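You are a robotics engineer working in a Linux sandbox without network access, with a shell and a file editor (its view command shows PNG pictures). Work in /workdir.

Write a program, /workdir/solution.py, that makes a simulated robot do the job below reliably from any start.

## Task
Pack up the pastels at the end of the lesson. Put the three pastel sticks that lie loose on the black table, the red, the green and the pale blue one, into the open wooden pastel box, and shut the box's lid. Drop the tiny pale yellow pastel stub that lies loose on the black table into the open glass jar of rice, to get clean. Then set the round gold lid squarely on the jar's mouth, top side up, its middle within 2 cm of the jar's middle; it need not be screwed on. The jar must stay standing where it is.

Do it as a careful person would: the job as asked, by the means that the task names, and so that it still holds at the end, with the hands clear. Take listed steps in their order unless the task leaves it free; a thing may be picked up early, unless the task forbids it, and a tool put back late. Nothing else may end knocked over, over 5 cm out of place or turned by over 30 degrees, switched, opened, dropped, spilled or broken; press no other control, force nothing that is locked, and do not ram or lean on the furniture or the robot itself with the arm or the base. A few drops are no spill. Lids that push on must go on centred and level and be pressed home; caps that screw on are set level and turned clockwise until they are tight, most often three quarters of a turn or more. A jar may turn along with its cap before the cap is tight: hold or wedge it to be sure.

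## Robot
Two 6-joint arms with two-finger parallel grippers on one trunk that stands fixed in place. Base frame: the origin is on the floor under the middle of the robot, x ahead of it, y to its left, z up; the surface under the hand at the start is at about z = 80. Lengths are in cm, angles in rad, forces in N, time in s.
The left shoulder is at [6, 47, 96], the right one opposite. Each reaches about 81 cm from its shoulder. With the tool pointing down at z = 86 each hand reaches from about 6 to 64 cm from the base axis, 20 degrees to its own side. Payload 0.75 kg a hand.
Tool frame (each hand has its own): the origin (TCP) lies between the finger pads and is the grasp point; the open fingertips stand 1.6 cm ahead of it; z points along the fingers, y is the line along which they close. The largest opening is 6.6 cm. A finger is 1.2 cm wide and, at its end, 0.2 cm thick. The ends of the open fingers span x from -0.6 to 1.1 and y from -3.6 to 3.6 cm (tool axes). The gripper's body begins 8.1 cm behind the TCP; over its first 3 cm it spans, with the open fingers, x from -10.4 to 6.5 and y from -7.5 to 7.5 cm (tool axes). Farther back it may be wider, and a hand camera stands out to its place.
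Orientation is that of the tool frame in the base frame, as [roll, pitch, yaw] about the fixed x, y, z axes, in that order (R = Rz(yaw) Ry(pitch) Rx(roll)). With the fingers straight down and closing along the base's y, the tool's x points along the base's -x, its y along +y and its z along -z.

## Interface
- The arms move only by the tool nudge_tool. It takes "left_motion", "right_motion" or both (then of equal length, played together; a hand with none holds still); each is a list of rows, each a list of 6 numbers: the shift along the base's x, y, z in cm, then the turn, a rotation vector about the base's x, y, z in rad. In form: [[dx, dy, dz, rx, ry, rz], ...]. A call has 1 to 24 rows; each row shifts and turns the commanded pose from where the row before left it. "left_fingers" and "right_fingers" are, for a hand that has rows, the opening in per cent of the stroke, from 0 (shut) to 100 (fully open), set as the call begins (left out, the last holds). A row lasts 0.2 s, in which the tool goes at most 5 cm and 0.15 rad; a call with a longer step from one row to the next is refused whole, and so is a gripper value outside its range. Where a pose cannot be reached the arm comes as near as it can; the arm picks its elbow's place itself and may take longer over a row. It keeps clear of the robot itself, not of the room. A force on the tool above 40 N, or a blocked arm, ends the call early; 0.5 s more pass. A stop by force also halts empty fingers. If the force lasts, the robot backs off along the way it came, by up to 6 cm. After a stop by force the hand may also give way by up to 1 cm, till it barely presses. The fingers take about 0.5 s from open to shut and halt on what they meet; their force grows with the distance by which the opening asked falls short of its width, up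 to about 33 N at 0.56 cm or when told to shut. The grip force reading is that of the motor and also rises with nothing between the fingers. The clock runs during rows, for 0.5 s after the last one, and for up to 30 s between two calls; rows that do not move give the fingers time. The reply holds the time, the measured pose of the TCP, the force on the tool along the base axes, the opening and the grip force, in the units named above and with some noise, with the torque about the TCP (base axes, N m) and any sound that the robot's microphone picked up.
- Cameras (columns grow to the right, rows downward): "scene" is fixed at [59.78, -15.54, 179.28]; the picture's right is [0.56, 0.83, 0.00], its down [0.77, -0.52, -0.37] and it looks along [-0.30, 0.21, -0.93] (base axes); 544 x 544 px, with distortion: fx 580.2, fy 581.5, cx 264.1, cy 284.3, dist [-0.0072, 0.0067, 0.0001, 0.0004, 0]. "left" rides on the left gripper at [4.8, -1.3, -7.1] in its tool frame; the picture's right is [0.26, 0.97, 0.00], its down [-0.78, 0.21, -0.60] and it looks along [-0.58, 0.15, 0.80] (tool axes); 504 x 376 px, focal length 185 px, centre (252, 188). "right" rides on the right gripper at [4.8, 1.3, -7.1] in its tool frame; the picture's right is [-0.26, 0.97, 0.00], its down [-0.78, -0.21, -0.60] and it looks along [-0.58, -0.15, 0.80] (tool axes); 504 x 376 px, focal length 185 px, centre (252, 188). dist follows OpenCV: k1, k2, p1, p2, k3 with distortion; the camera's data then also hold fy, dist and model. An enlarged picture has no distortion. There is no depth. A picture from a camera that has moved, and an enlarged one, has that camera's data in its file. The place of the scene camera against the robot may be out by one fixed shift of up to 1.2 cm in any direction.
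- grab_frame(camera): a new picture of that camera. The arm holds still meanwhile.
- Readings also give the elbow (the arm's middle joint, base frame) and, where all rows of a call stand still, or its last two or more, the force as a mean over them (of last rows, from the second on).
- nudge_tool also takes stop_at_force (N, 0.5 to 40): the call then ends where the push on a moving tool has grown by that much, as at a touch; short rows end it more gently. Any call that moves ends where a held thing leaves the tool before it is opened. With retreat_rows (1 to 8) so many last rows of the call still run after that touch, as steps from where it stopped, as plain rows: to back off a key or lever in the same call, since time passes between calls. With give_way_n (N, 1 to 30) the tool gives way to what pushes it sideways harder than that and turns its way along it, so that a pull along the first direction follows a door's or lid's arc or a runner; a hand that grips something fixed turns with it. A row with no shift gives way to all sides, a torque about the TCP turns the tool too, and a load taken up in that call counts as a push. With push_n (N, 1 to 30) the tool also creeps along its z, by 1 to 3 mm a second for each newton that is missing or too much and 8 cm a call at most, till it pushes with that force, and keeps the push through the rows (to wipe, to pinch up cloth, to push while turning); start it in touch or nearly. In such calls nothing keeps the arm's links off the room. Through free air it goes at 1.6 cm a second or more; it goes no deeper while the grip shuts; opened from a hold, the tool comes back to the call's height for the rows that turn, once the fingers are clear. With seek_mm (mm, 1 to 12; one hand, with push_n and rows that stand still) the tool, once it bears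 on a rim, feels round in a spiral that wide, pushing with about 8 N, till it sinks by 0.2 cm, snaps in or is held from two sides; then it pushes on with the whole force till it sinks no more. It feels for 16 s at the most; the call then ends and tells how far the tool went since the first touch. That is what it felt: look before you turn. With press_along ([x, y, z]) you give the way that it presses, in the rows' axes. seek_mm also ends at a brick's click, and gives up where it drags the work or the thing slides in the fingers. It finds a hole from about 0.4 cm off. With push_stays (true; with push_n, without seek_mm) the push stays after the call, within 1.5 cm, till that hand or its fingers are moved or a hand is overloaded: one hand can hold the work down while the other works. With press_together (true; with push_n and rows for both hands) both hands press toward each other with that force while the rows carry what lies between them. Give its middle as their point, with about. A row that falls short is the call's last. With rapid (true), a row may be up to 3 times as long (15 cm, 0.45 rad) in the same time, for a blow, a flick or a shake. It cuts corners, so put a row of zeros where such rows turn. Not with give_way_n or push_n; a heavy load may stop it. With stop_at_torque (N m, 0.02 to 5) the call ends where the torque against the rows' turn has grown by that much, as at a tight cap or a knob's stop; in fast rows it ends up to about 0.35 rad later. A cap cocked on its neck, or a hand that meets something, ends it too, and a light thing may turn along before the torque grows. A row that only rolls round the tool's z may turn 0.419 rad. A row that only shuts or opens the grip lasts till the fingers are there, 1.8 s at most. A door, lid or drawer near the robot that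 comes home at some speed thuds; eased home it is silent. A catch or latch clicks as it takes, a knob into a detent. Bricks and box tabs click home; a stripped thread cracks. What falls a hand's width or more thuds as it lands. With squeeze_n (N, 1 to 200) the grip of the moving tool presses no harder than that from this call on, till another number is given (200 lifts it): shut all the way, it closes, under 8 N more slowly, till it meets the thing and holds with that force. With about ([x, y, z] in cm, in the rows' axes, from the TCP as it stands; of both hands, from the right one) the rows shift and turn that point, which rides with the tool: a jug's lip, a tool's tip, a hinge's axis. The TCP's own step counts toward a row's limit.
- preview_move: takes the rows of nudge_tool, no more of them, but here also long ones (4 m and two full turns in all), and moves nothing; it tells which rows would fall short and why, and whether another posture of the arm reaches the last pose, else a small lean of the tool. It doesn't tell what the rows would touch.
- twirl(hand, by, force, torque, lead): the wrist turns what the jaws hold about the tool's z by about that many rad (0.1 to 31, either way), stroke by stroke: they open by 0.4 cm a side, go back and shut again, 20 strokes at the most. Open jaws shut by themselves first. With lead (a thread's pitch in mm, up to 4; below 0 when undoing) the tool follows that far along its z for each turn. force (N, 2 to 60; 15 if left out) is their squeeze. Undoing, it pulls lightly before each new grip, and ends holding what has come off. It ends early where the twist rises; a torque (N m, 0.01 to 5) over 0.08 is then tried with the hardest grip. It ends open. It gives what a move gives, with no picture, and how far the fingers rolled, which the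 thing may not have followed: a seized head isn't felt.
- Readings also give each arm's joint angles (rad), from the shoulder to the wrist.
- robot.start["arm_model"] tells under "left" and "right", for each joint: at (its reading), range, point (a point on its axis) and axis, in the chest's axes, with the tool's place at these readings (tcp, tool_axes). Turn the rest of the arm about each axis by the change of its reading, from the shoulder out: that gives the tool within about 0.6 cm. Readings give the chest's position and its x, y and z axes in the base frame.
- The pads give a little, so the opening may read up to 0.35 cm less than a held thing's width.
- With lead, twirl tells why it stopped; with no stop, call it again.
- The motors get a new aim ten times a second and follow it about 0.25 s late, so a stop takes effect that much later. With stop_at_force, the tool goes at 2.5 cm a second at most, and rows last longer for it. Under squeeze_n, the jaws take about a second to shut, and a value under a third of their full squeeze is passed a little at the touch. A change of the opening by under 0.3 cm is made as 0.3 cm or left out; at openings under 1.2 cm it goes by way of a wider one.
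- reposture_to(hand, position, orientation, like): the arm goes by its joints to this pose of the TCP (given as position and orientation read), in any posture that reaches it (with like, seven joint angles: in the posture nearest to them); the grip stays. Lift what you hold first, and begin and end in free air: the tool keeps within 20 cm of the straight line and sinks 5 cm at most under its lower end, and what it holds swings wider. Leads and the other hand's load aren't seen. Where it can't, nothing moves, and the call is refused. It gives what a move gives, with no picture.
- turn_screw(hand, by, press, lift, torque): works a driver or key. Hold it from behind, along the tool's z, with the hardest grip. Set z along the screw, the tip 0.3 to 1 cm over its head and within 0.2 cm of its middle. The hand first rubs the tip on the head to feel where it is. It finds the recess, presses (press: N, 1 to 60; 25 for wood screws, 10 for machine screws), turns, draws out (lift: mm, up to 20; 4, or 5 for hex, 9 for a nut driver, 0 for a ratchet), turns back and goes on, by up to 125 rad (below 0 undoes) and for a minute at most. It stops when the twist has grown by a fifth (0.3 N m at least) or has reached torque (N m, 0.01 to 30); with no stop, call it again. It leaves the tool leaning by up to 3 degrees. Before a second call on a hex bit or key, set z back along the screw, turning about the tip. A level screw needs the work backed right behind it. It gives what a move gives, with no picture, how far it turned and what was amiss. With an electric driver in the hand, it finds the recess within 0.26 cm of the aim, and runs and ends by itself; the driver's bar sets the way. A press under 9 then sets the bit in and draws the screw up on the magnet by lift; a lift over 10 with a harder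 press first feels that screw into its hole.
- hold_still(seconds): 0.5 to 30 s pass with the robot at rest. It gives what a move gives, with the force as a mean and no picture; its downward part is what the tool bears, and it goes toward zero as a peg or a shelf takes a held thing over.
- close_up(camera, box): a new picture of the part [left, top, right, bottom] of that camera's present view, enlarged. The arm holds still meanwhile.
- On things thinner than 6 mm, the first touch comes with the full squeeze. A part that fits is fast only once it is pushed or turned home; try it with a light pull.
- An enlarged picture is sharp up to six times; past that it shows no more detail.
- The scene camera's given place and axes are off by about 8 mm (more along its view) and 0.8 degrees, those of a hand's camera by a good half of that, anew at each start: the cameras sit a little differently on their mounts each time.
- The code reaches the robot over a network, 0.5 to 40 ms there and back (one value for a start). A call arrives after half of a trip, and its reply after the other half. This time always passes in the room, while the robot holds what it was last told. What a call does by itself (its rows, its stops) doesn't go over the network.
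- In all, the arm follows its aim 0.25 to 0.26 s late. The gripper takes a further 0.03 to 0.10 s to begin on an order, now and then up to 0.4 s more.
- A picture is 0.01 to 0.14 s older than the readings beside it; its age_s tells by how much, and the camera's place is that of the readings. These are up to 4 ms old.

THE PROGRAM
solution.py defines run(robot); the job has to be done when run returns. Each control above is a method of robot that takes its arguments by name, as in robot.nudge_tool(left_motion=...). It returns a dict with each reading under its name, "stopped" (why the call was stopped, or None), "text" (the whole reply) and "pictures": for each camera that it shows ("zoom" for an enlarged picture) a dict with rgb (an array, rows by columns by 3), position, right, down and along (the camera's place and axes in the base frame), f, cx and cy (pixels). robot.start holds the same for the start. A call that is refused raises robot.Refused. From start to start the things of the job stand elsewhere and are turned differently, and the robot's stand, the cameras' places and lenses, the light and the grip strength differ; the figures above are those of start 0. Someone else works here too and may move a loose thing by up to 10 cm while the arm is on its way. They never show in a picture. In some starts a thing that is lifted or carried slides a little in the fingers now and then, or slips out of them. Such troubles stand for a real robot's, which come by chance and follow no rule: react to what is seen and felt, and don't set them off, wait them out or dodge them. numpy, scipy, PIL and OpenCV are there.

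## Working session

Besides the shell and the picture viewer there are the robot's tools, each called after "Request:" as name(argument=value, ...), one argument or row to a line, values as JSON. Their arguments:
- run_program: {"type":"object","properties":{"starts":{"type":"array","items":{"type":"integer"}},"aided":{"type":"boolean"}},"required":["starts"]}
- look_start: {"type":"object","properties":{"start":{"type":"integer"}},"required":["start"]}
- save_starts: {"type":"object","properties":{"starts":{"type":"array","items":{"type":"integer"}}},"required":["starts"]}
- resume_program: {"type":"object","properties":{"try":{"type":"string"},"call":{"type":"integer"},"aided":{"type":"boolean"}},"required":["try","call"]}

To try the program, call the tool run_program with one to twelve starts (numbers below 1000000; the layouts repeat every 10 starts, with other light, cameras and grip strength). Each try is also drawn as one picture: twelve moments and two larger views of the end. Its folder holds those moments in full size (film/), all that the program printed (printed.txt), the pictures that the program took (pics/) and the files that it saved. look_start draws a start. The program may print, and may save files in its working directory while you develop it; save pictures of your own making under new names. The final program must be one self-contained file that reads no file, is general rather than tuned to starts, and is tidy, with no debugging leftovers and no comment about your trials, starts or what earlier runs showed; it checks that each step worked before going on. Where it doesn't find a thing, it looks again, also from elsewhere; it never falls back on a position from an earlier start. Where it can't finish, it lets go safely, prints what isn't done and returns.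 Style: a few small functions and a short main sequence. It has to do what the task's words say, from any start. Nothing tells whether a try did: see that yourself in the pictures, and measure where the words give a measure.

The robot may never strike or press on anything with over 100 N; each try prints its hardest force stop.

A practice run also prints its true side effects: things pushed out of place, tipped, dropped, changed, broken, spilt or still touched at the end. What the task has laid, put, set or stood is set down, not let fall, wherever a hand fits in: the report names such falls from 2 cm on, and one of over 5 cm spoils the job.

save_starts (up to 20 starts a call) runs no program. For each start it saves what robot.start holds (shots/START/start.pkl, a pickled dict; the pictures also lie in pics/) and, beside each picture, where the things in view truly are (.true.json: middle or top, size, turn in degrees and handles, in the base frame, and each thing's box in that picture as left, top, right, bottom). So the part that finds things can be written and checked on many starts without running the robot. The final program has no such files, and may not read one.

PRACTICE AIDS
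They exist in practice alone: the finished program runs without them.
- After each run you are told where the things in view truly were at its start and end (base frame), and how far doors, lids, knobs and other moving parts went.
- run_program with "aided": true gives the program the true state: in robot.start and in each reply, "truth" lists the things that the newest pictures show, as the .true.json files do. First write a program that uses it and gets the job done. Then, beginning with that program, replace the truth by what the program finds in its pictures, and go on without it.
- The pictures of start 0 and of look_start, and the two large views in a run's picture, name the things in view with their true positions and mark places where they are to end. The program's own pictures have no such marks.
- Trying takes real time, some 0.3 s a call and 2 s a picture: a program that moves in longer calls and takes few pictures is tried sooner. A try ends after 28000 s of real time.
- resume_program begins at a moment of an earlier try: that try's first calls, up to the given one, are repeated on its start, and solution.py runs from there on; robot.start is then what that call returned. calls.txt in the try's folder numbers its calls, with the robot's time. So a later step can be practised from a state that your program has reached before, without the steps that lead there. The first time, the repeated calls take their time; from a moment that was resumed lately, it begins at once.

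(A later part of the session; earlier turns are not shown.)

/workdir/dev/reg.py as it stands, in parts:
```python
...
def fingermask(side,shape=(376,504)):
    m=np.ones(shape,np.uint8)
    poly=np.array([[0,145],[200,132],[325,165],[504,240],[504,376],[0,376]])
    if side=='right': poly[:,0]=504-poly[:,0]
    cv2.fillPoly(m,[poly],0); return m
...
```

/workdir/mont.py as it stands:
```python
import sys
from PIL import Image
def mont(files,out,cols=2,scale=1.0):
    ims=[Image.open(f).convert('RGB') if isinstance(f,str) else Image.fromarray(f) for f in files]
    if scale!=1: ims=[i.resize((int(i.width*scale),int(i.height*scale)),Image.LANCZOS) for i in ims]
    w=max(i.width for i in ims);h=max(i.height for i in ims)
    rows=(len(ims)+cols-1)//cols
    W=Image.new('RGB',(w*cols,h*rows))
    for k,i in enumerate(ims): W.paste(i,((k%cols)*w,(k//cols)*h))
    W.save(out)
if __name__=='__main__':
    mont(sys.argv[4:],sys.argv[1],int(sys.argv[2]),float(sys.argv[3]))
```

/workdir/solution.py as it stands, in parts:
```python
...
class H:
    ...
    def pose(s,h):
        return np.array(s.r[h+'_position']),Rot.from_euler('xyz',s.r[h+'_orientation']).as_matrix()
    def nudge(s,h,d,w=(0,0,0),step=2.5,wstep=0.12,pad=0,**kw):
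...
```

```bash
cd /workdir
mkdir -p src; cat > src/a_head.py <<'EOF'
"""Pack up the pastels: sticks into their box, box shut, stub into the rice, lid on the jar.

The scene camera maps the table. Each hand learns where it truly is by matching its own
pictures to that map, so all places below are in the map's frame (cm).
"""
import copy
import itertools
from collections import namedtuple

import cv2
import numpy as np
from scipy.optimize import least_squares
from scipy.spatial.transform import Rotation

TABLE = 80.0
UP = np.array([0.0, 0.0, 1.0])
CELL = 0.08

BOX_HALF = np.array([8.5, 13.5])
BOX_HEIGHT, BOX_WALL, BOX_FLOOR = 2.2, 0.8, 0.8
BAR_HALF, BAR_HEIGHT = 0.3, 2.1
RIB_HALF, RIB_HEIGHT = 0.58, 1.6
SLOT_PITCH, SLOT_ROW = 3.63, 4.0
HINGE = np.array([8.7, 0.0, BOX_HEIGHT])
COVER_LENGTH, COVER_THICKNESS = 17.2, 1.6
PASTEL_RADIUS = 0.68
JAR_RADIUS, JAR_HEIGHT, MOUTH_RADII = 3.6, 12.8, (2.5, 2.85)
LID_RADIUS, LID_HEIGHT = 3.05, 1.5


class Trouble(Exception):
    """A step did not work out."""


def turn(axis, degrees):
    return Rotation.from_euler(axis, degrees, degrees=True).as_matrix()


def rotation_between(start, end):
    return Rotation.from_matrix(end @ start.T).as_rotvec()


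def lattice(*axes):
    return np.stack(np.meshgrid(*axes, indexing="ij"), -1)


def at_height(point, z):
    return np.array([point[0], point[1], z])


EOF
cat > src/b_view.py <<'EOF'
# ---------------------------------------------------------------- pictures

class View:
    """A picture and the place and axes of the camera that took it."""

    def __init__(self, picture, place=None, axes=None):
        self.rgb = np.asarray(picture["rgb"], np.float32)
        self.focal = np.array([picture["f"], picture.get("fy", picture["f"])])
        self.centre = np.array([picture["cx"], picture["cy"]])
        given = np.transpose([picture["right"], picture["down"], picture["along"]])
        self.place = np.array(picture["position"], float) if place is None else place
        self.axes = Rotation.from_matrix(given).as_matrix() if axes is None else axes

    def moved(self, place, axes):
        other = copy.copy(self)
        other.place, other.axes = place, axes
        return other

    def pixels(self, points):
        local = (points - self.place) @ self.axes
        return local[..., :2] / np.maximum(local[..., 2:], 1e-3) * self.focal + self.centre

    def points(self, pixels, z):
        rays = np.insert((pixels - self.centre) / self.focal, 2, 1.0, axis=-1) @ self.axes.T
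        return self.place + rays * ((z - self.place[2]) / rays[..., 2])[..., None]

    def sample(self, points, image=None):
        """The picture's values at a 2-D array of points, and which of them are in view."""
        pixels = np.clip(self.pixels(points) - 0.5, -9, 9999).astype(np.float32)
        seen = ((pixels >= 0) & (pixels <= np.array(self.rgb.shape[1::-1]) - 1)).all(-1)
        image = self.rgb if image is None else image
        return cv2.remap(image, pixels, None, cv2.INTER_LINEAR), seen


def patch(centre, half, cell):
    """A level square grid of points around centre."""
    steps = np.arange(-half, half, cell)
    return np.insert(lattice(steps, steps), 2, 0.0, axis=-1) + centre


def blur(image, sigma):
    return cv2.GaussianBlur(image, (0, 0), sigma)


def edge_support(view, curves, sigma):
    """For each candidate (a set of curves), how well its curves lie on edges, from 0 to 1."""
    smooth = blur(np.log(view.rgb + 10), sigma) * sigma / 8
    flat = curves.reshape(len(curves), -1, 3)
    gx, gy = (view.sample(flat, cv2.Sobel(smooth, -1, *d))[0] for d in ((1, 0), (0, 1)))
    way = np.gradient(view.pixels(curves), axis=2).reshape(len(curves), -1, 2)
    way /= np.linalg.norm(way, axis=-1, keepdims=True) + 1e-9
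    across = np.linalg.norm(gx * way[..., 1:] - gy * way[..., :1], axis=-1)
    along = np.linalg.norm(gx * way[..., :1] + gy * way[..., 1:], axis=-1)
    strength = across / (across + 0.06)
    return (strength * across ** 2 / (across ** 2 + 4 * along ** 2 + 1e-5)).mean(1)


def fit_edges(views, outline, guess, span, steps):
    """Search, coarse to fine, for the parameters that lay outline(parameters) on edges."""
    best, span = np.array(guess, float), np.array(span, float)
    for sigma in (2.5, 1.8, 1.3, 1.0):
        tries = best + span * lattice(*[np.linspace(-1, 1, steps)] * len(best)).reshape(-1, len(best))
        curves = outline(tries)
        support = np.mean([edge_support(view, curves, sigma) for view in views], axis=0)
        best, span, steps = tries[support.argmax()], span * 2.6 / (steps - 1), 7
    return best, support.max()


EOF
cat > src/c_box.py <<'EOF'
# ---------------------------------------------------------------- the box

class Box:
    """The pastel box: its x runs from the front wall to the hinge, its origin is on the table."""

    def __init__(self, x, y, yaw):
        self.origin, self.yaw, self.axes = np.array([x, y, TABLE]), yaw, turn("z", yaw)
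        self.opening = 104.0

    def to_world(self, local):
        return self.origin + np.asarray(local) @ self.axes.T

    def to_local(self, points):
        return (points - self.origin) @ self.axes

    def cover_point(self, opening, reach, side, out):
        """The point that far from the hinge, to the left, and out from the cover's inner side."""
        return self.to_world(HINGE + np.asarray([-reach, side, out]).T @ turn("y", opening).T)

    def relief(self, points):
        """Height of the surface at these places, and where that height is well known."""
        x, y = np.moveaxis(self.to_local(points)[..., :2], -1, 0)
        inside = (abs(x) < BOX_HALF[0]) & (abs(y) < BOX_HALF[1])
        under_cover = (x > BOX_HALF[0]) & (x < BOX_HALF[0] + 12) & (abs(y) < BOX_HALF[1] + 5)
        if self.opening < 60:
            return TABLE + inside * (BOX_HEIGHT + COVER_THICKNESS), ~inside & ~under_cover
        wall = (abs(x) > BOX_HALF[0] - BOX_WALL) | (abs(y) > BOX_HALF[1] - BOX_WALL)
        column, row = np.round(y / SLOT_PITCH), np.sign(x)
        aside = abs(y - column * SLOT_PITCH)
        rib = (aside > SLOT_PITCH / 2 - RIB_HALF) & (abs(y) < 3 * SLOT_PITCH)
        pastel = (aside < 0.9) & (abs(abs(x) - SLOT_ROW) < 3.1)
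        for empty_row, empty_column in self.empty:
            pastel &= (row != empty_row) | (column != empty_column)
        height = np.select([~inside, wall, abs(x) < BAR_HALF, rib, pastel],
                           [0, BOX_HEIGHT, BAR_HEIGHT, RIB_HEIGHT, BOX_FLOOR + 1.1], BOX_FLOOR)
        return TABLE + height, ~(inside & pastel) & ~under_cover


def rough_box(view):
    """Find the bright frame and middle bar of the box in a view of the whole table."""
    cell = 0.25
    ground = patch([42.0, 0.0, TABLE + BOX_HEIGHT], 50, cell)
    red = view.sample(ground)[0][..., 0]
    ridges = cv2.morphologyEx(np.log(red + 20), cv2.MORPH_TOPHAT, np.ones((9, 9)))
    ridges = blur(np.clip(ridges, 0, 0.7), 1.0)
    x, y = BOX_HALF - BOX_WALL / 2
    bars = [[(a, -y), (a, y)] for a in (-x, 0, x)] + [[(-x, b), (x, b)] for b in (-y, y)]
    best = (0, None)
    for yaw in np.arange(-45, 45, 1.5):
        score = 1.0
        for ends in np.array(bars) @ turn("z", yaw)[:2, :2].T / cell + 70:
            line = cv2.line(np.zeros((141, 141), np.float32), *np.int32(ends[:, ::-1].round()), 1)
            score = score * cv2.filter2D(ridges, -1, line / line.sum())
        if score.max() > best[0]:
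            best = (score.max(), Box(*ground.reshape(-1, 3)[score.argmax(), :2], yaw))
    return best[1]


def box_outline(box, camera):
    """The edges, in the box's axes, along which its wood shows against something darker."""
    eye, inner, lines = box.to_local(camera), BOX_HALF - BOX_WALL, []

    def add(axis, at, facing, foot, top, start, end):
        in_sight = (eye[axis] - at) * facing > 0
        line = np.zeros((14, 3)) + [0, 0, foot if in_sight else top]
        line[:, axis], line[:, 1 - axis] = at, np.linspace(start, end, 14)
        lines.append(line)

    add(0, -BOX_HALF[0], -1, 0, BOX_HEIGHT, -12, 12)
    for s in (-1, 1):
        add(0, s * inner[0], -s, BOX_FLOOR, BOX_HEIGHT, -12, 12)
        add(0, s * BAR_HALF, s, BOX_FLOOR, BAR_HEIGHT, -12, 12)
        add(1, s * BOX_HALF[1], s, 0, BOX_HEIGHT, -7.5, 7.5)
        add(1, s * inner[1], -s, BOX_FLOOR, BOX_HEIGHT, -7, 7)
        for row, k in itertools.product((-1, 1), range(-3, 3)):
            add(1, (k + 0.5) * SLOT_PITCH + s * RIB_HALF, s, RIB_HEIGHT, RIB_HEIGHT, row * 1.2, row * 6.8)
    return np.array(lines)


def fit_box(view, rough):
    """The box's exact place in an enlarged view, how large it shows, and the fit's quality."""
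    edges = box_outline(rough, view.place)[:, ::2]

    def outline(tries):
        axes = Rotation.from_euler("z", tries[:, 2], degrees=True).as_matrix()
        turned = np.einsum("nij,cpj->ncpi", axes * tries[:, 3, None, None], edges)
        return turned + np.insert(tries[:, :2], 2, TABLE, axis=1)[:, None, None]

    (x, y, yaw, scale), support = fit_edges([view], outline, [*rough.origin[:2], rough.yaw, 1],
                                            [0.5, 0.5, 1.6, 0.036], 9)
    return Box(x, y, yaw), scale, support


EOF
cat src/a_head.py src/b_view.py src/c_box.py > dev/lib.py
python3 - <<'EOF'
import sys,pickle,json,time; sys.path.insert(0,'dev')
from lib import *
np.set_printoptions(precision=2,suppress=True,linewidth=150)
for s in range(20):
    d=pickle.load(open(f'shots/{s}/start.pkl','rb')); v=View(d['pictures']['scene'])
    T={t['name']:t for t in json.load(open(f'shots/{s}/pics/000_scene.true.json'))['things']}
    t=time.time(); b=rough_box(v); t1=time.time()-t; b2,sc,su=fit_box(v,b)
    print(s,b.origin[:2]-T['wooden pastel box']['centre'][:2],b.yaw,b2.origin[:2]-b.origin[:2],round(b2.yaw,2),round(sc,4),round(su,2),round(t1,1),round(time.time()-t-t1,1))
EOF
```

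```text
0 [-1.25  0.5 ] 0.0 [-0.09  0.04] -0.52 0.992 0.72 1.7 1.2
1 [-1.    1.25] 0.0 [-0.07 -0.01] -1.07 1.0012 0.7 1.8 1.2
2 [ 1.75 -1.5 ] 1.5 [-0.15  0.01] 1.0 1.0034 0.74 1.7 1.2
3 [0.   1.25] 1.5 [-0.13  0.13] 0.05 1.0085 0.74 1.7 1.1
4 [-0.5  1.5] 0.0 [-0.13  0.08] -0.68 1.0056 0.69 1.7 1.1
5 [ 2.75 -0.5 ] -1.5 [-0.19 -0.05] -0.81 1.0051 0.74 1.8 1.1
6 [ 0.   -2.25] -1.5 [-0.13 -0.17] -0.45 1.0175 0.74 1.7 1.2
7 [0.25 3.25] 0.0 [ 0.09 -0.11] 0.06 1.0005 0.72 1.8 1.3
8 [ 1.  -0.5] 0.0 [0.   0.25] -0.68 1.017 0.57 1.8 1.2
9 [-1.75 -0.25] 1.5 [ 0.19 -0.08] 0.02 1.0124 0.7 1.7 1.1
10 [-0.5 -2. ] 0.0 [-0.21  0.06] 0.25 0.9927 0.7 1.8 1.2
11 [-1.  1.] -1.5 [ 0.11 -0.07] -1.12 1.0255 0.62 1.9 1.2
12 [-0.75  2.75] 0.0 [-0.02  0.16] -0.23 1.0085 0.75 1.7 1.3
13 [-0.5 -0.5] 0.0 [0.09 0.09] -0.42 1.0146 0.69 1.8 1.1
14 [0.25 0.  ] 0.0 [0.26 0.09] -0.2 1.0107 0.67 1.7 1.2
15 [-0.5  1.5] -1.5 [0.15 0.11] -0.87 1.0146 0.66 1.8 1.2
16 [1.   1.25] 0.0 [0.2  0.11] 0.2 1.0102 0.71 1.9 1.1
17 [1.25 0.75] -1.5 [-0.03  0.02] -0.82 1.0165 0.74 1.7 1.2
18 [-0.25 -1.25] 0.0 [0.23 0.04] -1.7 1.0103 0.4 1.9 1.2
19 [ 1.75 -1.  ] 0.0 [0.08 0.15] -1.09 1.0155 0.65 1.7 1.1
```

```bash
cd /workdir; cat > src/d_map.py <<'EOF'
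# ---------------------------------------------------------------- the map

def texture(view, ground, usable):
    """Fine pattern of the surface at the ground points, free of lighting, and where it is seen."""
    grey, seen = view.sample(ground, blur(np.log(view.rgb.mean(2) + 12), 0.6))
    weight = np.float32(seen & usable)

    def mean(image, sigma):
        return blur(image * weight, sigma) / (blur(weight, sigma) + 1e-4)

    pattern = mean(grey, 1) - mean(grey, 7)
    return pattern / np.sqrt(mean(pattern ** 2, 7) + 1e-4) * weight, weight


def surface(box, camera, flat):
    """Lift a level grid onto the table and the box; also tell which points the camera can see."""
    ground = flat.copy()
    ground[..., 2], usable = box.relief(flat)
    slope = (camera - ground) / (camera[2] - ground[..., 2:])
    for rise in (0.2, 0.5, 0.8, 1.3, 2.1):
        usable &= box.relief(ground + rise * slope)[0] < ground[..., 2] + rise
    return ground, usable


def peak(scores):
    """Where the scores are highest, to a fraction of a cell; None if that is weak or at the rim."""
    i, j = np.unravel_index(scores.argmax(), scores.shape)
    if scores[i, j] < 0.45 or min(i, j) == 0 or max(i, j) == len(scores) - 1:
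        return None
    before, after = scores[[i - 1, i], [j, j - 1]], scores[[i + 1, i], [j, j + 1]]
    return np.array([i, j]) + (before - after) / (2 * (before + after) - 4 * scores[i, j] - 1e-9)


class Map:
    """The pattern of the table's grain and of the box, against which a hand camera is placed."""

    def __init__(self, box, views):
        self.box = box
        self.corner = at_height(box.origin - [45, 70, 0], TABLE)
        self.pattern = np.zeros((int(80 / CELL), int(140 / CELL)), np.float32)
        count = np.zeros_like(self.pattern)
        for view in views:
            window, flat = self.window(view.points(np.array(view.rgb.shape[:2]) / 2, TABLE), 26)
            pattern, weight = texture(view, *surface(box, view.place, flat))
            self.pattern[window] += pattern
            count[window] += weight
        self.pattern /= np.maximum(count, 1)

    def window(self, centre, half):
        low, high = (np.clip(np.int32((centre + s * half - self.corner)[:2] / CELL), 0, self.pattern.shape)
                     for s in (-1, 1))
        cells = lattice(np.arange(low[0], high[0]), np.arange(low[1], high[1]))
        return np.s_[low[0]:high[0], low[1]:high[1]], self.corner + np.insert(cells * CELL, 2, 0, axis=-1)

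    def matches(self, view, clear, half, reach):
        """Ground points as the view shows them, and the shift that takes each to its place on the map."""
        window, flat = self.window(view.place + 3 * view.axes[:, 2], 15)
        ground, usable = surface(self.box, view.place, flat)
        pattern, weight = texture(view, ground, usable & (view.sample(ground, clear)[0] > 0.99))
        known, points, shifts = np.pad(self.pattern[window], reach), [], []
        for i, j in itertools.product(*(range(0, n - 2 * half, half) for n in pattern.shape)):
            block = np.s_[i:i + 2 * half, j:j + 2 * half]
            if weight[block].mean() < 0.45:
                continue
            around = known[i:i + 2 * (half + reach), j:j + 2 * (half + reach)]
            found = peak(cv2.matchTemplate(around, pattern[block], cv2.TM_CCOEFF_NORMED))
            if found is not None:
                points.append(np.average(ground[block].reshape(-1, 3), 0, weight[block].ravel()))
                shifts.append((found - reach) * CELL)
        return np.reshape(points, (-1, 3)), np.reshape(shifts, (-1, 2))

    def place(self, view, clear):
        """The view moved to where its camera truly is, or None. clear masks the usable pixels."""
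        for half, reach, slack in ((24, 56, 0.35), (20, 14, 0.15), (16, 5, 0.1), (16, 3, 0.1)):
            points, shifts = self.matches(view, clear, half, reach)
            if len(points) < 12:
                return None
            targets = points[:, :2] + shifts
            agree = cv2.findHomography(points[:, :2], targets, cv2.RANSAC, slack, maxIters=4000)[1].ravel() > 0
            if agree.sum() < 10:
                return None
            pixels, start = view.pixels(points[agree]), view

            def shifted(v):
                return start.moved(start.place + v[:3], Rotation.from_rotvec(v[3:]).as_matrix() @ start.axes)

            def misfit(v):
                return (shifted(v).points(pixels, points[agree, 2])[:, :2] - targets[agree]).ravel()

            fit = least_squares(misfit, np.zeros(6), loss="soft_l1", f_scale=0.03)
            view = shifted(fit.x)
        view.dbg = (len(points), agree.sum(), fit.fun.std())
        return view if agree.sum() >= 20 else None


EOF
cat src/a_head.py src/b_view.py src/c_box.py src/d_map.py > dev/lib.py
cat > dev/t1.py <<'EOF'
import sys,pickle,json,time; sys.path.insert(0,'dev')
import lib
from lib import *
from reg import fingermask
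np.set_printoptions(precision=2,suppress=True,linewidth=150)
L=pickle.load(open('runs/004_start0/log.pkl','rb'))
Z=pickle.load(open('runs/004_start0/log.pkl','rb'))
from PIL import Image
z=json.load(open('runs/002_start0/pics/001_zoom.json')); z['rgb']=np.array(Image.open('runs/002_start0/pics/001_zoom.png').convert('RGB'))
v=View(z); b=rough_box(View(L[0]['pic'])); b,sc,su=fit_box(v,b); print(b.origin,b.yaw,sc,su)
place=v.place.copy(); place[2]=TABLE+(place[2]-TABLE)/sc
b=Box(*(place[:2]+(b.origin[:2]-place[:2])/sc),b.yaw)
b,sc,su=fit_box(View(z,place),b); print(b.origin,b.yaw,sc,su)
b.empty=[(-1,-1),(1,0),(1,3)]
tiles=[View(e['pic'],place) for e in L if e['tag']=='tile']
def go(sel,verbose=True):
    t=time.time(); mp=Map(b,tiles); out=[]
    for k,e in enumerate([e for e in L if e['tag'] in('left','right')]):
        if k not in sel: continue
        s=e['tag']; c=View(e['pic']); t=time.time(); c2=mp.place(c,np.float32(fingermask(s)))
        if c2 is None: print('fail'); continue
        p=np.array(e['r'][s+'_position']); dR=c2.axes@c.axes.T; tcp=c2.place+dR@(p-c.place)
        if verbose: print(s,p,'rot',np.degrees(Rotation.from_matrix(dR).as_rotvec()),'dtcp',tcp-p,np.array(c2.dbg)*[1,1,10],round(time.time()-t,2))
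        out.append(c2.dbg[2])
    return np.array(out)*10
if __name__=='__main__':
    go([0,1,2,3,4,5,6,10,11,12,13,14,15,16])
    for rib in (1.3,1.45,1.6,1.75,1.9):
        lib.RIB_HEIGHT=rib; print('rib',rib,go([3,4,5,6],False))
    lib.RIB_HEIGHT=1.6
    for bar in (1.7,1.9,2.2):
        lib.BAR_HEIGHT=bar; print('bar',bar,go([3,4,5,6],False))
EOF
python3 dev/t1.py
```

```text
[38.79  2.5  80.  ] -0.5833481481481482 0.9924776666666667 0.798934240983368
[38.63  2.64 80.  ] -0.5508000000000001 1.0 0.7988346712987403
left [36.11 24.85 91.91] rot [ 1.03  0.62 -2.86] dtcp [-0.95  0.66 -0.33] [150.   129.     0.25] 0.4
left [35.97 25.1  85.89] rot [ 0.82  0.92 -2.93] dtcp [-0.87  0.67 -0.29] [114.   107.     0.24] 0.33
left [35.8  25.15 83.82] rot [ 0.92  0.8  -2.89] dtcp [-0.89  0.67 -0.29] [97.   92.    0.23] 0.3
left [33.87  2.11 91.27] rot [ 3.85 -0.35 -2.35] dtcp [-0.88  0.57 -0.43] [54.   31.    0.35] 0.32
left [33.99  2.05 87.88] rot [-0.07  3.44 -2.78] dtcp [-0.49  1.16 -0.4 ] [49.   36.    0.48] 0.3
left [34.05  1.99 97.84] rot [ 0.69  1.02 -2.74] dtcp [-0.78  1.34 -0.33] [175.   167.     0.31] 0.41
left [34.21  2.25 98.43] rot [ 0.84  0.88 -2.75] dtcp [-0.88  1.38 -0.28] [208.  185.    0.3] 0.44
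left [36.08  5.14 96.95] rot [ 0.75  0.96 -2.74] dtcp [-0.86  1.35 -0.32] [194.   176.     0.28] 0.4
right [ 31.81 -34.05  91.77] rot [ 1.62 -1.69 -3.06] dtcp [-1.83  1.47  0.11] [188.   181.     0.17] 0.41
right [ 36.21 -33.06  85.9 ] rot [ 1.5  -1.67 -3.17] dtcp [-1.76  1.42  0.11] [121.   117.     0.17] 0.36
right [ 35.83 -33.02  83.8 ] rot [ 1.45 -1.4  -3.06] dtcp [-1.75  1.39  0.09] [111.   105.     0.18] 0.33
right [ 36.26 -32.74  90.28] rot [ 1.4  -1.65 -3.03] dtcp [-1.67  1.4   0.15] [168.   153.     0.24] 0.42
right [ 37.99 -19.87 103.94] rot [ 1.95 -1.22 -2.77] dtcp [-1.81  1.48  0.09] [193.   167.     0.26] 0.48
right [ 39.99 -19.1   97.67] rot [ 2.23 -1.42 -2.9 ] dtcp [-1.88  1.41  0.15] [148.  125.    0.3] 0.44
rib 1.3 [0.35 0.4  0.3  0.3 ]
rib 1.45 [0.35 0.43 0.28 0.3 ]
rib 1.6 [0.35 0.48 0.31 0.3 ]
rib 1.75 [0.51 0.64 0.32 0.29]
rib 1.9 [0.45 0.42 0.31 0.3 ]
bar 1.7 [0.37 0.48 0.28 0.3 ]
bar 1.9 [0.6  0.48 0.28 0.29]
bar 2.2 [0.63 0.48 0.3  0.33]
```

```bash
cd /workdir; cat > dev/t2.py <<'EOF'
from t1 import *
from mont import mont
mp=Map(b,tiles); E=[e for e in L if e['tag'] in('left','right')]
V={k:mp.place(View(E[k]['pic']),np.float32(fingermask(E[k]['tag']))) for k in (0,5,6,10,15,16)}
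def ncc(c,pts):
    best=None
    a,ok=c.sample(pts,np.dstack([np.log(c.rgb.mean(2)+12),np.float32(fingermask('left'))])); ok&=a[...,1]>.99; a=a[...,0]
    S=np.zeros_like(a);seen=np.zeros_like(ok)
    for t in tiles:
        s,o=t.sample(pts,np.log(t.rgb.mean(2)+12)); S[o]=s[o]; seen|=o
    ok&=seen
    if ok.mean()<0.9: return np.nan
    a=blur(a,1.2)-blur(a,6); S=blur(S,1.2)-blur(S,6)
    return np.corrcoef(a[ok],S[ok])[0,1]
def reg(x0,x1,y0,y1,z): return b.to_world(np.insert(lattice(np.arange(x0,x1,.04),np.arange(y0,y1,.04)),2,z,axis=-1))
hs=np.arange(0.6,2.5,0.1)
for name,r in [('rib f%d'%k,(-7,-1,(k+.5)*3.63-.62,(k+.5)*3.63+.62)) for k in (-2,-1,0,1)]+[('rib b%d'%k,(1,7,(k+.5)*3.63-.62,(k+.5)*3.63+.62)) for k in (-2,-1,0)]+[('bar',(-.4,.4,-5,2)),('red',(-7,-1,-4.4,-2.8)),('green',(1,7,-.8,.8)),('front',(-8.6,-7.7,-6,6))]:
    o=[]
    for k in (0,5,6,10):
        s=np.array([ncc(V[k],reg(*r,h)) for h in hs])
        o.append('%.1f(%.2f)'%(hs[np.nanargmax(s)],np.nanmax(s)) if not np.isnan(s).all() else '-')
    print(name,o)
ims=[]
for k in (3,4):
    c=View(E[k]['pic']); p=np.array(E[k]['r']['left_position']); dR=Rotation.from_rotvec(np.radians([.75,.95,-2.75])).as_matrix()
    c=c.moved(p+[-.85,1.2,-.3]+dR@(c.place-p),dR@c.axes)
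    clear=np.float32(fingermask('left'))
    w,flat=mp.window(c.place+3*c.axes[:,2],15); g,u=surface(b,c.place,flat)
    pat,wt=texture(c,g,u&(c.sample(g,clear)[0]>.99))
    ims+=[np.uint8(c.sample(g)[0]),np.uint8(np.clip(128+60*pat,0,255)),np.uint8(np.clip(128+60*mp.pattern[w],0,255))]
    c2=mp.place(c,clear); print(c2.place-c.place,np.degrees(rotation_between(c.axes,c2.axes)),c2.dbg)
mont(ims,'pics/a.png',3,1.2)
EOF
python3 dev/t2.py
```

```text
[38.79  2.5  80.  ] -0.5833481481481482 0.9924776666666667 0.798934240983368
[38.63  2.64 80.  ] -0.5508000000000001 1.0 0.7988346712987403
rib f-2 ['-', '1.4(0.96)', '1.4(0.95)', '1.3(0.95)']
rib f-1 ['-', '1.1(0.88)', '1.1(0.87)', '1.2(0.84)']
rib f0 ['-', '1.2(0.81)', '2.0(0.81)', '1.2(0.82)']
rib f1 ['1.2(0.28)', '-', '1.2(0.98)', '1.3(0.96)']
rib b-2 ['-', '-', '-', '-']
rib b-1 ['-', '1.3(0.98)', '-', '-']
rib b0 ['-', '1.2(0.94)', '1.2(0.95)', '1.0(0.66)']
bar ['-', '1.6(0.89)', '1.6(0.91)', '1.6(0.83)']
red ['-', '0.9(0.96)', '0.9(0.95)', '0.8(0.93)']
green ['-', '0.9(0.94)', '0.8(0.47)', '-']
front ['-', '2.1(0.91)', '2.1(0.91)', '2.2(0.91)']
[-0.22 -1.12 -0.34] [ 3.33 -1.45  0.86] (53, np.int64(31), np.float64(0.05534073556462572))
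[-0.01 -1.19 -0.45] [ 4.23 -1.06  1.87] (35, np.int64(24), np.float64(0.04957577970539856))
```

View /workdir/pics/a.png

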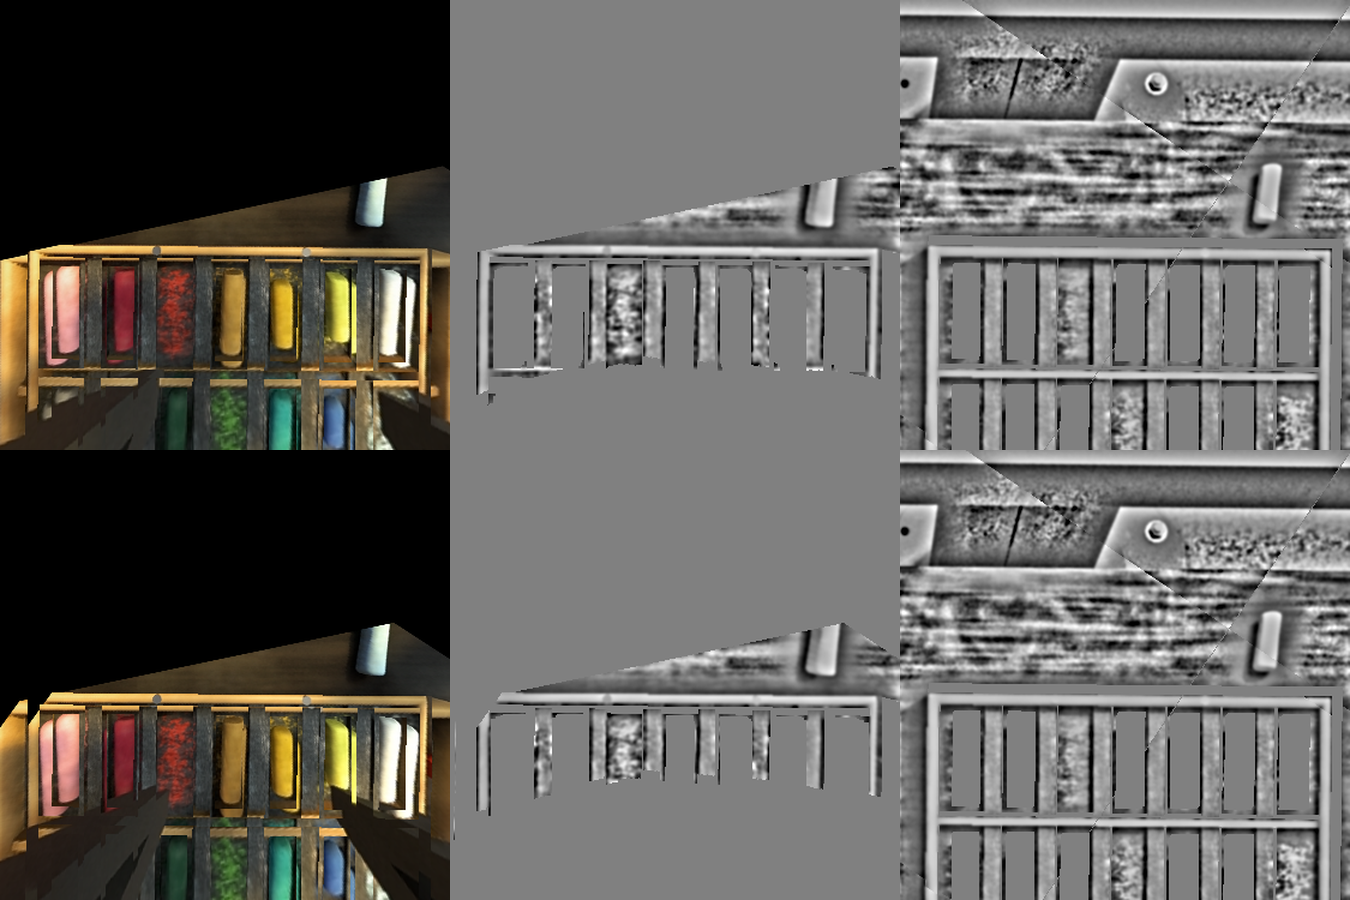

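```bash
cd /workdir; python3 - <<'EOF'
s=open('src/a_head.py').read()
s=s.replace("BAR_HALF, BAR_HEIGHT = 0.3, 2.1","BAR_HALF, BAR_HEIGHT = 0.3, 1.6").replace("RIB_HALF, RIB_HEIGHT = 0.58, 1.6","RIB_HALF, RIB_HEIGHT = 0.58, 1.25")
open('src/a_head.py','w').write(s)
s=open('src/c_box.py').read()
a=s.index("        column, row = np.round"); b=s.index("def rough_box")
s=s[:a]+'''        column, row = np.round(y / SLOT_PITCH), np.sign(x)
        rib = (abs(y - column * SLOT_PITCH) > SLOT_PITCH / 2 - RIB_HALF) & (abs(y) < 3 * SLOT_PITCH)
        empty = np.zeros_like(inside)
        for slot in self.empty:
            empty |= (row == slot[0]) & (column == slot[1])
        height = np.select([~inside, wall, abs(x) < BAR_HALF, rib, empty],
                           [0, BOX_HEIGHT, BAR_HEIGHT, RIB_HEIGHT, BOX_FLOOR], BOX_FLOOR + PASTEL_RADIUS)
        return TABLE + height, ~under_cover


'''+s[b:]
s=s.replace("        self.opening = 104.0\n","        self.opening, self.empty = 104.0, []\n")
open('src/c_box.py','w').write(s)
EOF
cat > src/d_map.py <<'EOF'
# ---------------------------------------------------------------- the map

def texture(view, ground, usable):
    """Fine pattern of the surface at the ground points, free of lighting, and where it is seen."""
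    grey, seen = view.sample(ground, blur(np.log(view.rgb.mean(2) + 12), 0.6))
    weight = np.float32(seen & usable)

    def mean(image, sigma):
        return blur(image * weight, sigma) / (blur(weight, sigma) + 1e-4)

    pattern = mean(grey, 1) - mean(grey, 7)
    return pattern / np.sqrt(mean(pattern ** 2, 7) + 1e-4) * weight, weight


def surface(box, camera, flat):
    """Lift a level grid onto the table and the box; also tell which points the camera can see."""
    ground = flat.copy()
    ground[..., 2], usable = box.relief(flat)
    slope = (camera - ground) / (camera[2] - ground[..., 2:])
    for rise in (0.25, 0.6, 1.2, 2.1):
        usable &= box.relief(ground + rise * slope)[0] < ground[..., 2] + rise
    return ground, usable


def shifted(view, step):
    """The view with its camera moved by step[:3] and turned by step[3:]."""
    return view.moved(view.place + step[:3], Rotation.from_rotvec(step[3:]).as_matrix() @ view.axes)


class Map:
    """The pattern of the table's grain and of the box, against which a hand camera is placed."""

    def __init__(self, box, views):
        self.box = box
        self.corner = box.origin - [45, 70, 0]
        self.pattern = np.zeros((int(80 / CELL), int(140 / CELL)), np.float32)
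        self.count = np.zeros_like(self.pattern)
        for view in views:
            window, flat = self.window(view.points(np.array(view.rgb.shape[:2]) / 2, TABLE), 26)
            pattern, weight = texture(view, *surface(box, view.place, flat))
            self.pattern[window] += pattern
            self.count[window] += weight
        self.pattern /= np.maximum(self.count, 1)

    def window(self, centre, half):
        low, high = (np.clip(np.int32((centre + s * half - self.corner)[:2] / CELL), 0, self.pattern.shape)
                     for s in (-1, 1))
        cells = lattice(np.arange(low[0], high[0]), np.arange(low[1], high[1]))
        return np.s_[low[0]:high[0], low[1]:high[1]], self.corner + np.insert(cells * CELL, 2, 0, axis=-1)

    def overlay(self, view, clear):
        """Ground points near the camera, their pattern in the view and on the map, and their weight."""
        window, flat = self.window(view.place + 6 * view.axes[:, 2], 15)
        ground, usable = surface(self.box, view.place, flat)
        steep = np.linalg.norm(ground - view.place, axis=-1) < 2.6 * (view.place[2] - TABLE)
        pattern, weight = texture(view, ground, usable & steep & (view.sample(ground, clear)[0] > 0.99))
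        return ground, pattern, self.pattern[window], weight * (self.count[window] > 0)

    def match_blocks(self, view, clear, reach, doubt):
        """Move the camera by matching blocks of the pattern, each within reach of its place."""
        ground, pattern, known, weight = self.overlay(view, clear)
        size, reach, points, targets = 44, int(reach / CELL), [], []
        known = np.pad(known, reach)
        for i, j in itertools.product(*(range(0, n - size, size // 2) for n in pattern.shape)):
            block = np.s_[i:i + size, j:j + size]
            if weight[block].mean() > 0.5:
                around = known[i:i + size + 2 * reach, j:j + size + 2 * reach]
                _, score, _, where = cv2.minMaxLoc(cv2.matchTemplate(around, pattern[block], cv2.TM_CCOEFF_NORMED))
                if score > 0.45:
                    points.append(np.average(ground[block].reshape(-1, 3), 0, weight[block].ravel()))
                    targets.append(points[-1][:2] + (np.array(where[::-1]) - reach) * CELL)
        if len(points) < 6:
            return view
        points, targets = np.array(points), np.array(targets)
        pixels = view.pixels(points)

        def misfit(step):
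            off = shifted(view, step).points(pixels, points[:, 2])[:, :2] - targets
            return np.r_[off.ravel(), 0.15 * step / doubt]

        step = np.r_[np.median(targets - points[:, :2], 0), 0, 0, 0, 0]
        for tolerance in (0.5, 0.15):
            step = least_squares(misfit, step, loss="cauchy", f_scale=tolerance).x
        return shifted(view, step)

    def align(self, view, clear, sigma, prior, doubt):
        """One least-squares step that lays the view's pattern on the map; also how well they agree."""
        ground, pattern, known, weight = self.overlay(view, clear)
        pattern, known = blur(pattern * weight, sigma), blur(known * weight, sigma)
        agreement = 2 * blur(pattern * known, 12) / (blur(pattern ** 2 + known ** 2, 12) + 1e-4)
        use = cv2.erode(weight, np.ones((3, 3))) > 0
        slope = np.stack(np.gradient((pattern + known) / 2, CELL), -1)[use]
        rays = ground[use] - view.place
        slope = np.c_[slope, -(slope * rays[:, :2]).sum(1) / rays[:, 2]]
        jacobian = np.c_[slope, np.cross(rays, slope)]
        weighted = jacobian.T * np.clip(agreement[use], 0, 1) ** 3 / 300
        back = np.r_[prior.place - view.place, rotation_between(view.axes, prior.axes)]
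        step = np.linalg.solve(weighted @ jacobian + np.diag(doubt ** -2),
                               weighted @ (pattern - known)[use] + back / doubt ** 2)
        return shifted(view, step), (agreement[use] > 0.6).sum() * CELL ** 2

    def place(self, view, clear, first):
        """The view moved to where its camera truly is, or None. clear masks the usable pixels."""
        doubt = np.repeat([3.0, 0.08] if first else [0.7, 0.012], 3)
        prior = view
        for reach in (4.8, 1.2) if first else (1.6,):
            view = self.match_blocks(view, clear, reach, doubt)
        for sigma in (2.5, 1.5, 1.0, 1.0):
            view, area = self.align(view, clear, sigma, prior, doubt)
        view.dbg = area
        return view if area > 25 else None


EOF
cat src/a_head.py src/b_view.py src/c_box.py src/d_map.py > dev/lib.py
python3 - <<'EOF'
s=open('dev/t1.py').read()
s=s[:s.index('def go(')]+'''
mp=Map(b,tiles)
for k,e in enumerate([e for e in L if e['tag'] in('left','right')]):
    if k in (7,8,9): continue
    s=e['tag']; c=View(e['pic']); p=np.array(e['r'][s+'_position'])
    for first in (True,False):
        c1=c
        if not first:
            dR=Rotation.from_rotvec(np.radians([1.2,.5,-2.4] if s=='left' else [1.2,-1.1,-2.6])).as_matrix()
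            c1=c.moved(p+([-.5,.7,-.1] if s=='left' else [-1.3,1,0])+dR@(c.place-p),dR@c.axes)
        t=time.time(); c2=mp.place(c1,np.float32(fingermask(s)),first)
        if c2 is None: print('fail'); continue
        dR=c2.axes@c.axes.T; tcp=c2.place+dR@(p-c.place)
        print(s,p,'rot',np.degrees(Rotation.from_matrix(dR).as_rotvec()),'dtcp',tcp-p,round(c2.dbg),round(time.time()-t,2))
'''
open('dev/t1.py','w').write(s)
EOF
python3 dev/t1.py
```

```text
[38.77  2.55 80.  ] -0.5176740740740742 0.9949 0.8009403586472466
[38.67  2.64 80.  ] -0.5176740740740742 1.0 0.80076911603602
left [36.11 24.85 91.91] rot [ 1.04  0.87 -2.79] dtcp [-0.82  0.55 -0.39] 291 0.42
left [36.11 24.85 91.91] rot [ 1.12  0.65 -2.74] dtcp [-0.86  0.54 -0.38] 290 0.33
left [35.97 25.1  85.89] rot [ 1.46  1.12 -2.85] dtcp [-0.78  0.51 -0.43] 196 0.38
left [35.97 25.1  85.89] rot [ 1.32  0.64 -2.76] dtcp [-0.81  0.55 -0.39] 196 0.31
left [35.8  25.15 83.82] rot [ 0.8   0.66 -2.86] dtcp [-0.82  0.57 -0.28] 157 0.38
left [35.8  25.15 83.82] rot [ 1.12  0.58 -2.72] dtcp [-0.82  0.55 -0.31] 155 0.3
left [33.87  2.11 91.27] rot [ 2.06  1.23 -2.27] dtcp [-0.61  0.85 -0.32] 221 0.41
left [33.87  2.11 91.27] rot [ 1.63  0.7  -2.45] dtcp [-0.71  0.94 -0.31] 227 0.32
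left [33.99  2.05 87.88] rot [ 2.01  1.54 -2.27] dtcp [-0.62  0.91 -0.34] 172 0.38
left [33.99  2.05 87.88] rot [ 1.59  0.67 -2.37] dtcp [-0.71  0.98 -0.32] 172 0.33
left [34.05  1.99 97.84] rot [ 0.77  0.82 -2.68] dtcp [-0.79  1.29 -0.37] 324 0.46
left [34.05  1.99 97.84] rot [ 1.19  0.73 -2.68] dtcp [-0.83  1.16 -0.37] 325 0.39
left [34.21  2.25 98.43] rot [ 0.83  0.71 -2.71] dtcp [-0.88  1.36 -0.29] 379 0.46
left [34.21  2.25 98.43] rot [ 1.1   0.77 -2.71] dtcp [-0.87  1.27 -0.29] 379 0.37
left [36.08  5.14 96.95] rot [ 0.75  0.71 -2.73] dtcp [-0.88  1.3  -0.33] 360 0.44
left [36.08  5.14 96.95] rot [ 1.04  0.77 -2.73] dtcp [-0.88  1.22 -0.31] 360 0.34
right [ 31.81 -34.05  91.77] rot [ 1.63 -1.35 -3.07] dtcp [-1.68  1.51  0.06] 299 0.41
right [ 31.81 -34.05  91.77] rot [ 1.54 -1.12 -3.06] dtcp [-1.63  1.53  0.06] 299 0.33
right [ 36.21 -33.06  85.9 ] rot [ 1.51 -1.45 -3.16] dtcp [-1.66  1.46  0.08] 198 0.38
right [ 36.21 -33.06  85.9 ] rot [ 1.44 -1.14 -3.12] dtcp [-1.63  1.47  0.05] 198 0.31
right [ 35.83 -33.02  83.8 ] rot [ 1.46 -1.08 -3.07] dtcp [-1.65  1.43  0.06] 167 0.36
right [ 35.83 -33.02  83.8 ] rot [ 1.41 -1.09 -3.03] dtcp [-1.65  1.43  0.05] 167 0.29
right [ 36.26 -32.74  90.28] rot [ 1.32 -1.64 -3.02] dtcp [-1.6   1.44  0.12] 286 0.41
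right [ 36.26 -32.74  90.28] rot [ 1.4  -1.45 -2.99] dtcp [-1.55  1.43  0.11] 285 0.33
right [ 37.99 -19.87 103.94] rot [ 2.09 -1.16 -2.7 ] dtcp [-1.73  1.45  0.07] 395 0.48
right [ 37.99 -19.87 103.94] rot [ 1.77 -1.09 -2.69] dtcp [-1.69  1.59  0.06] 394 0.38
right [ 39.99 -19.1   97.67] rot [ 2.07 -1.2  -2.82] dtcp [-1.75  1.49  0.07] 302 0.45
right [ 39.99 -19.1   97.67] rot [ 1.75 -1.11 -2.8 ] dtcp [-1.71  1.61  0.06] 299 0.35
```

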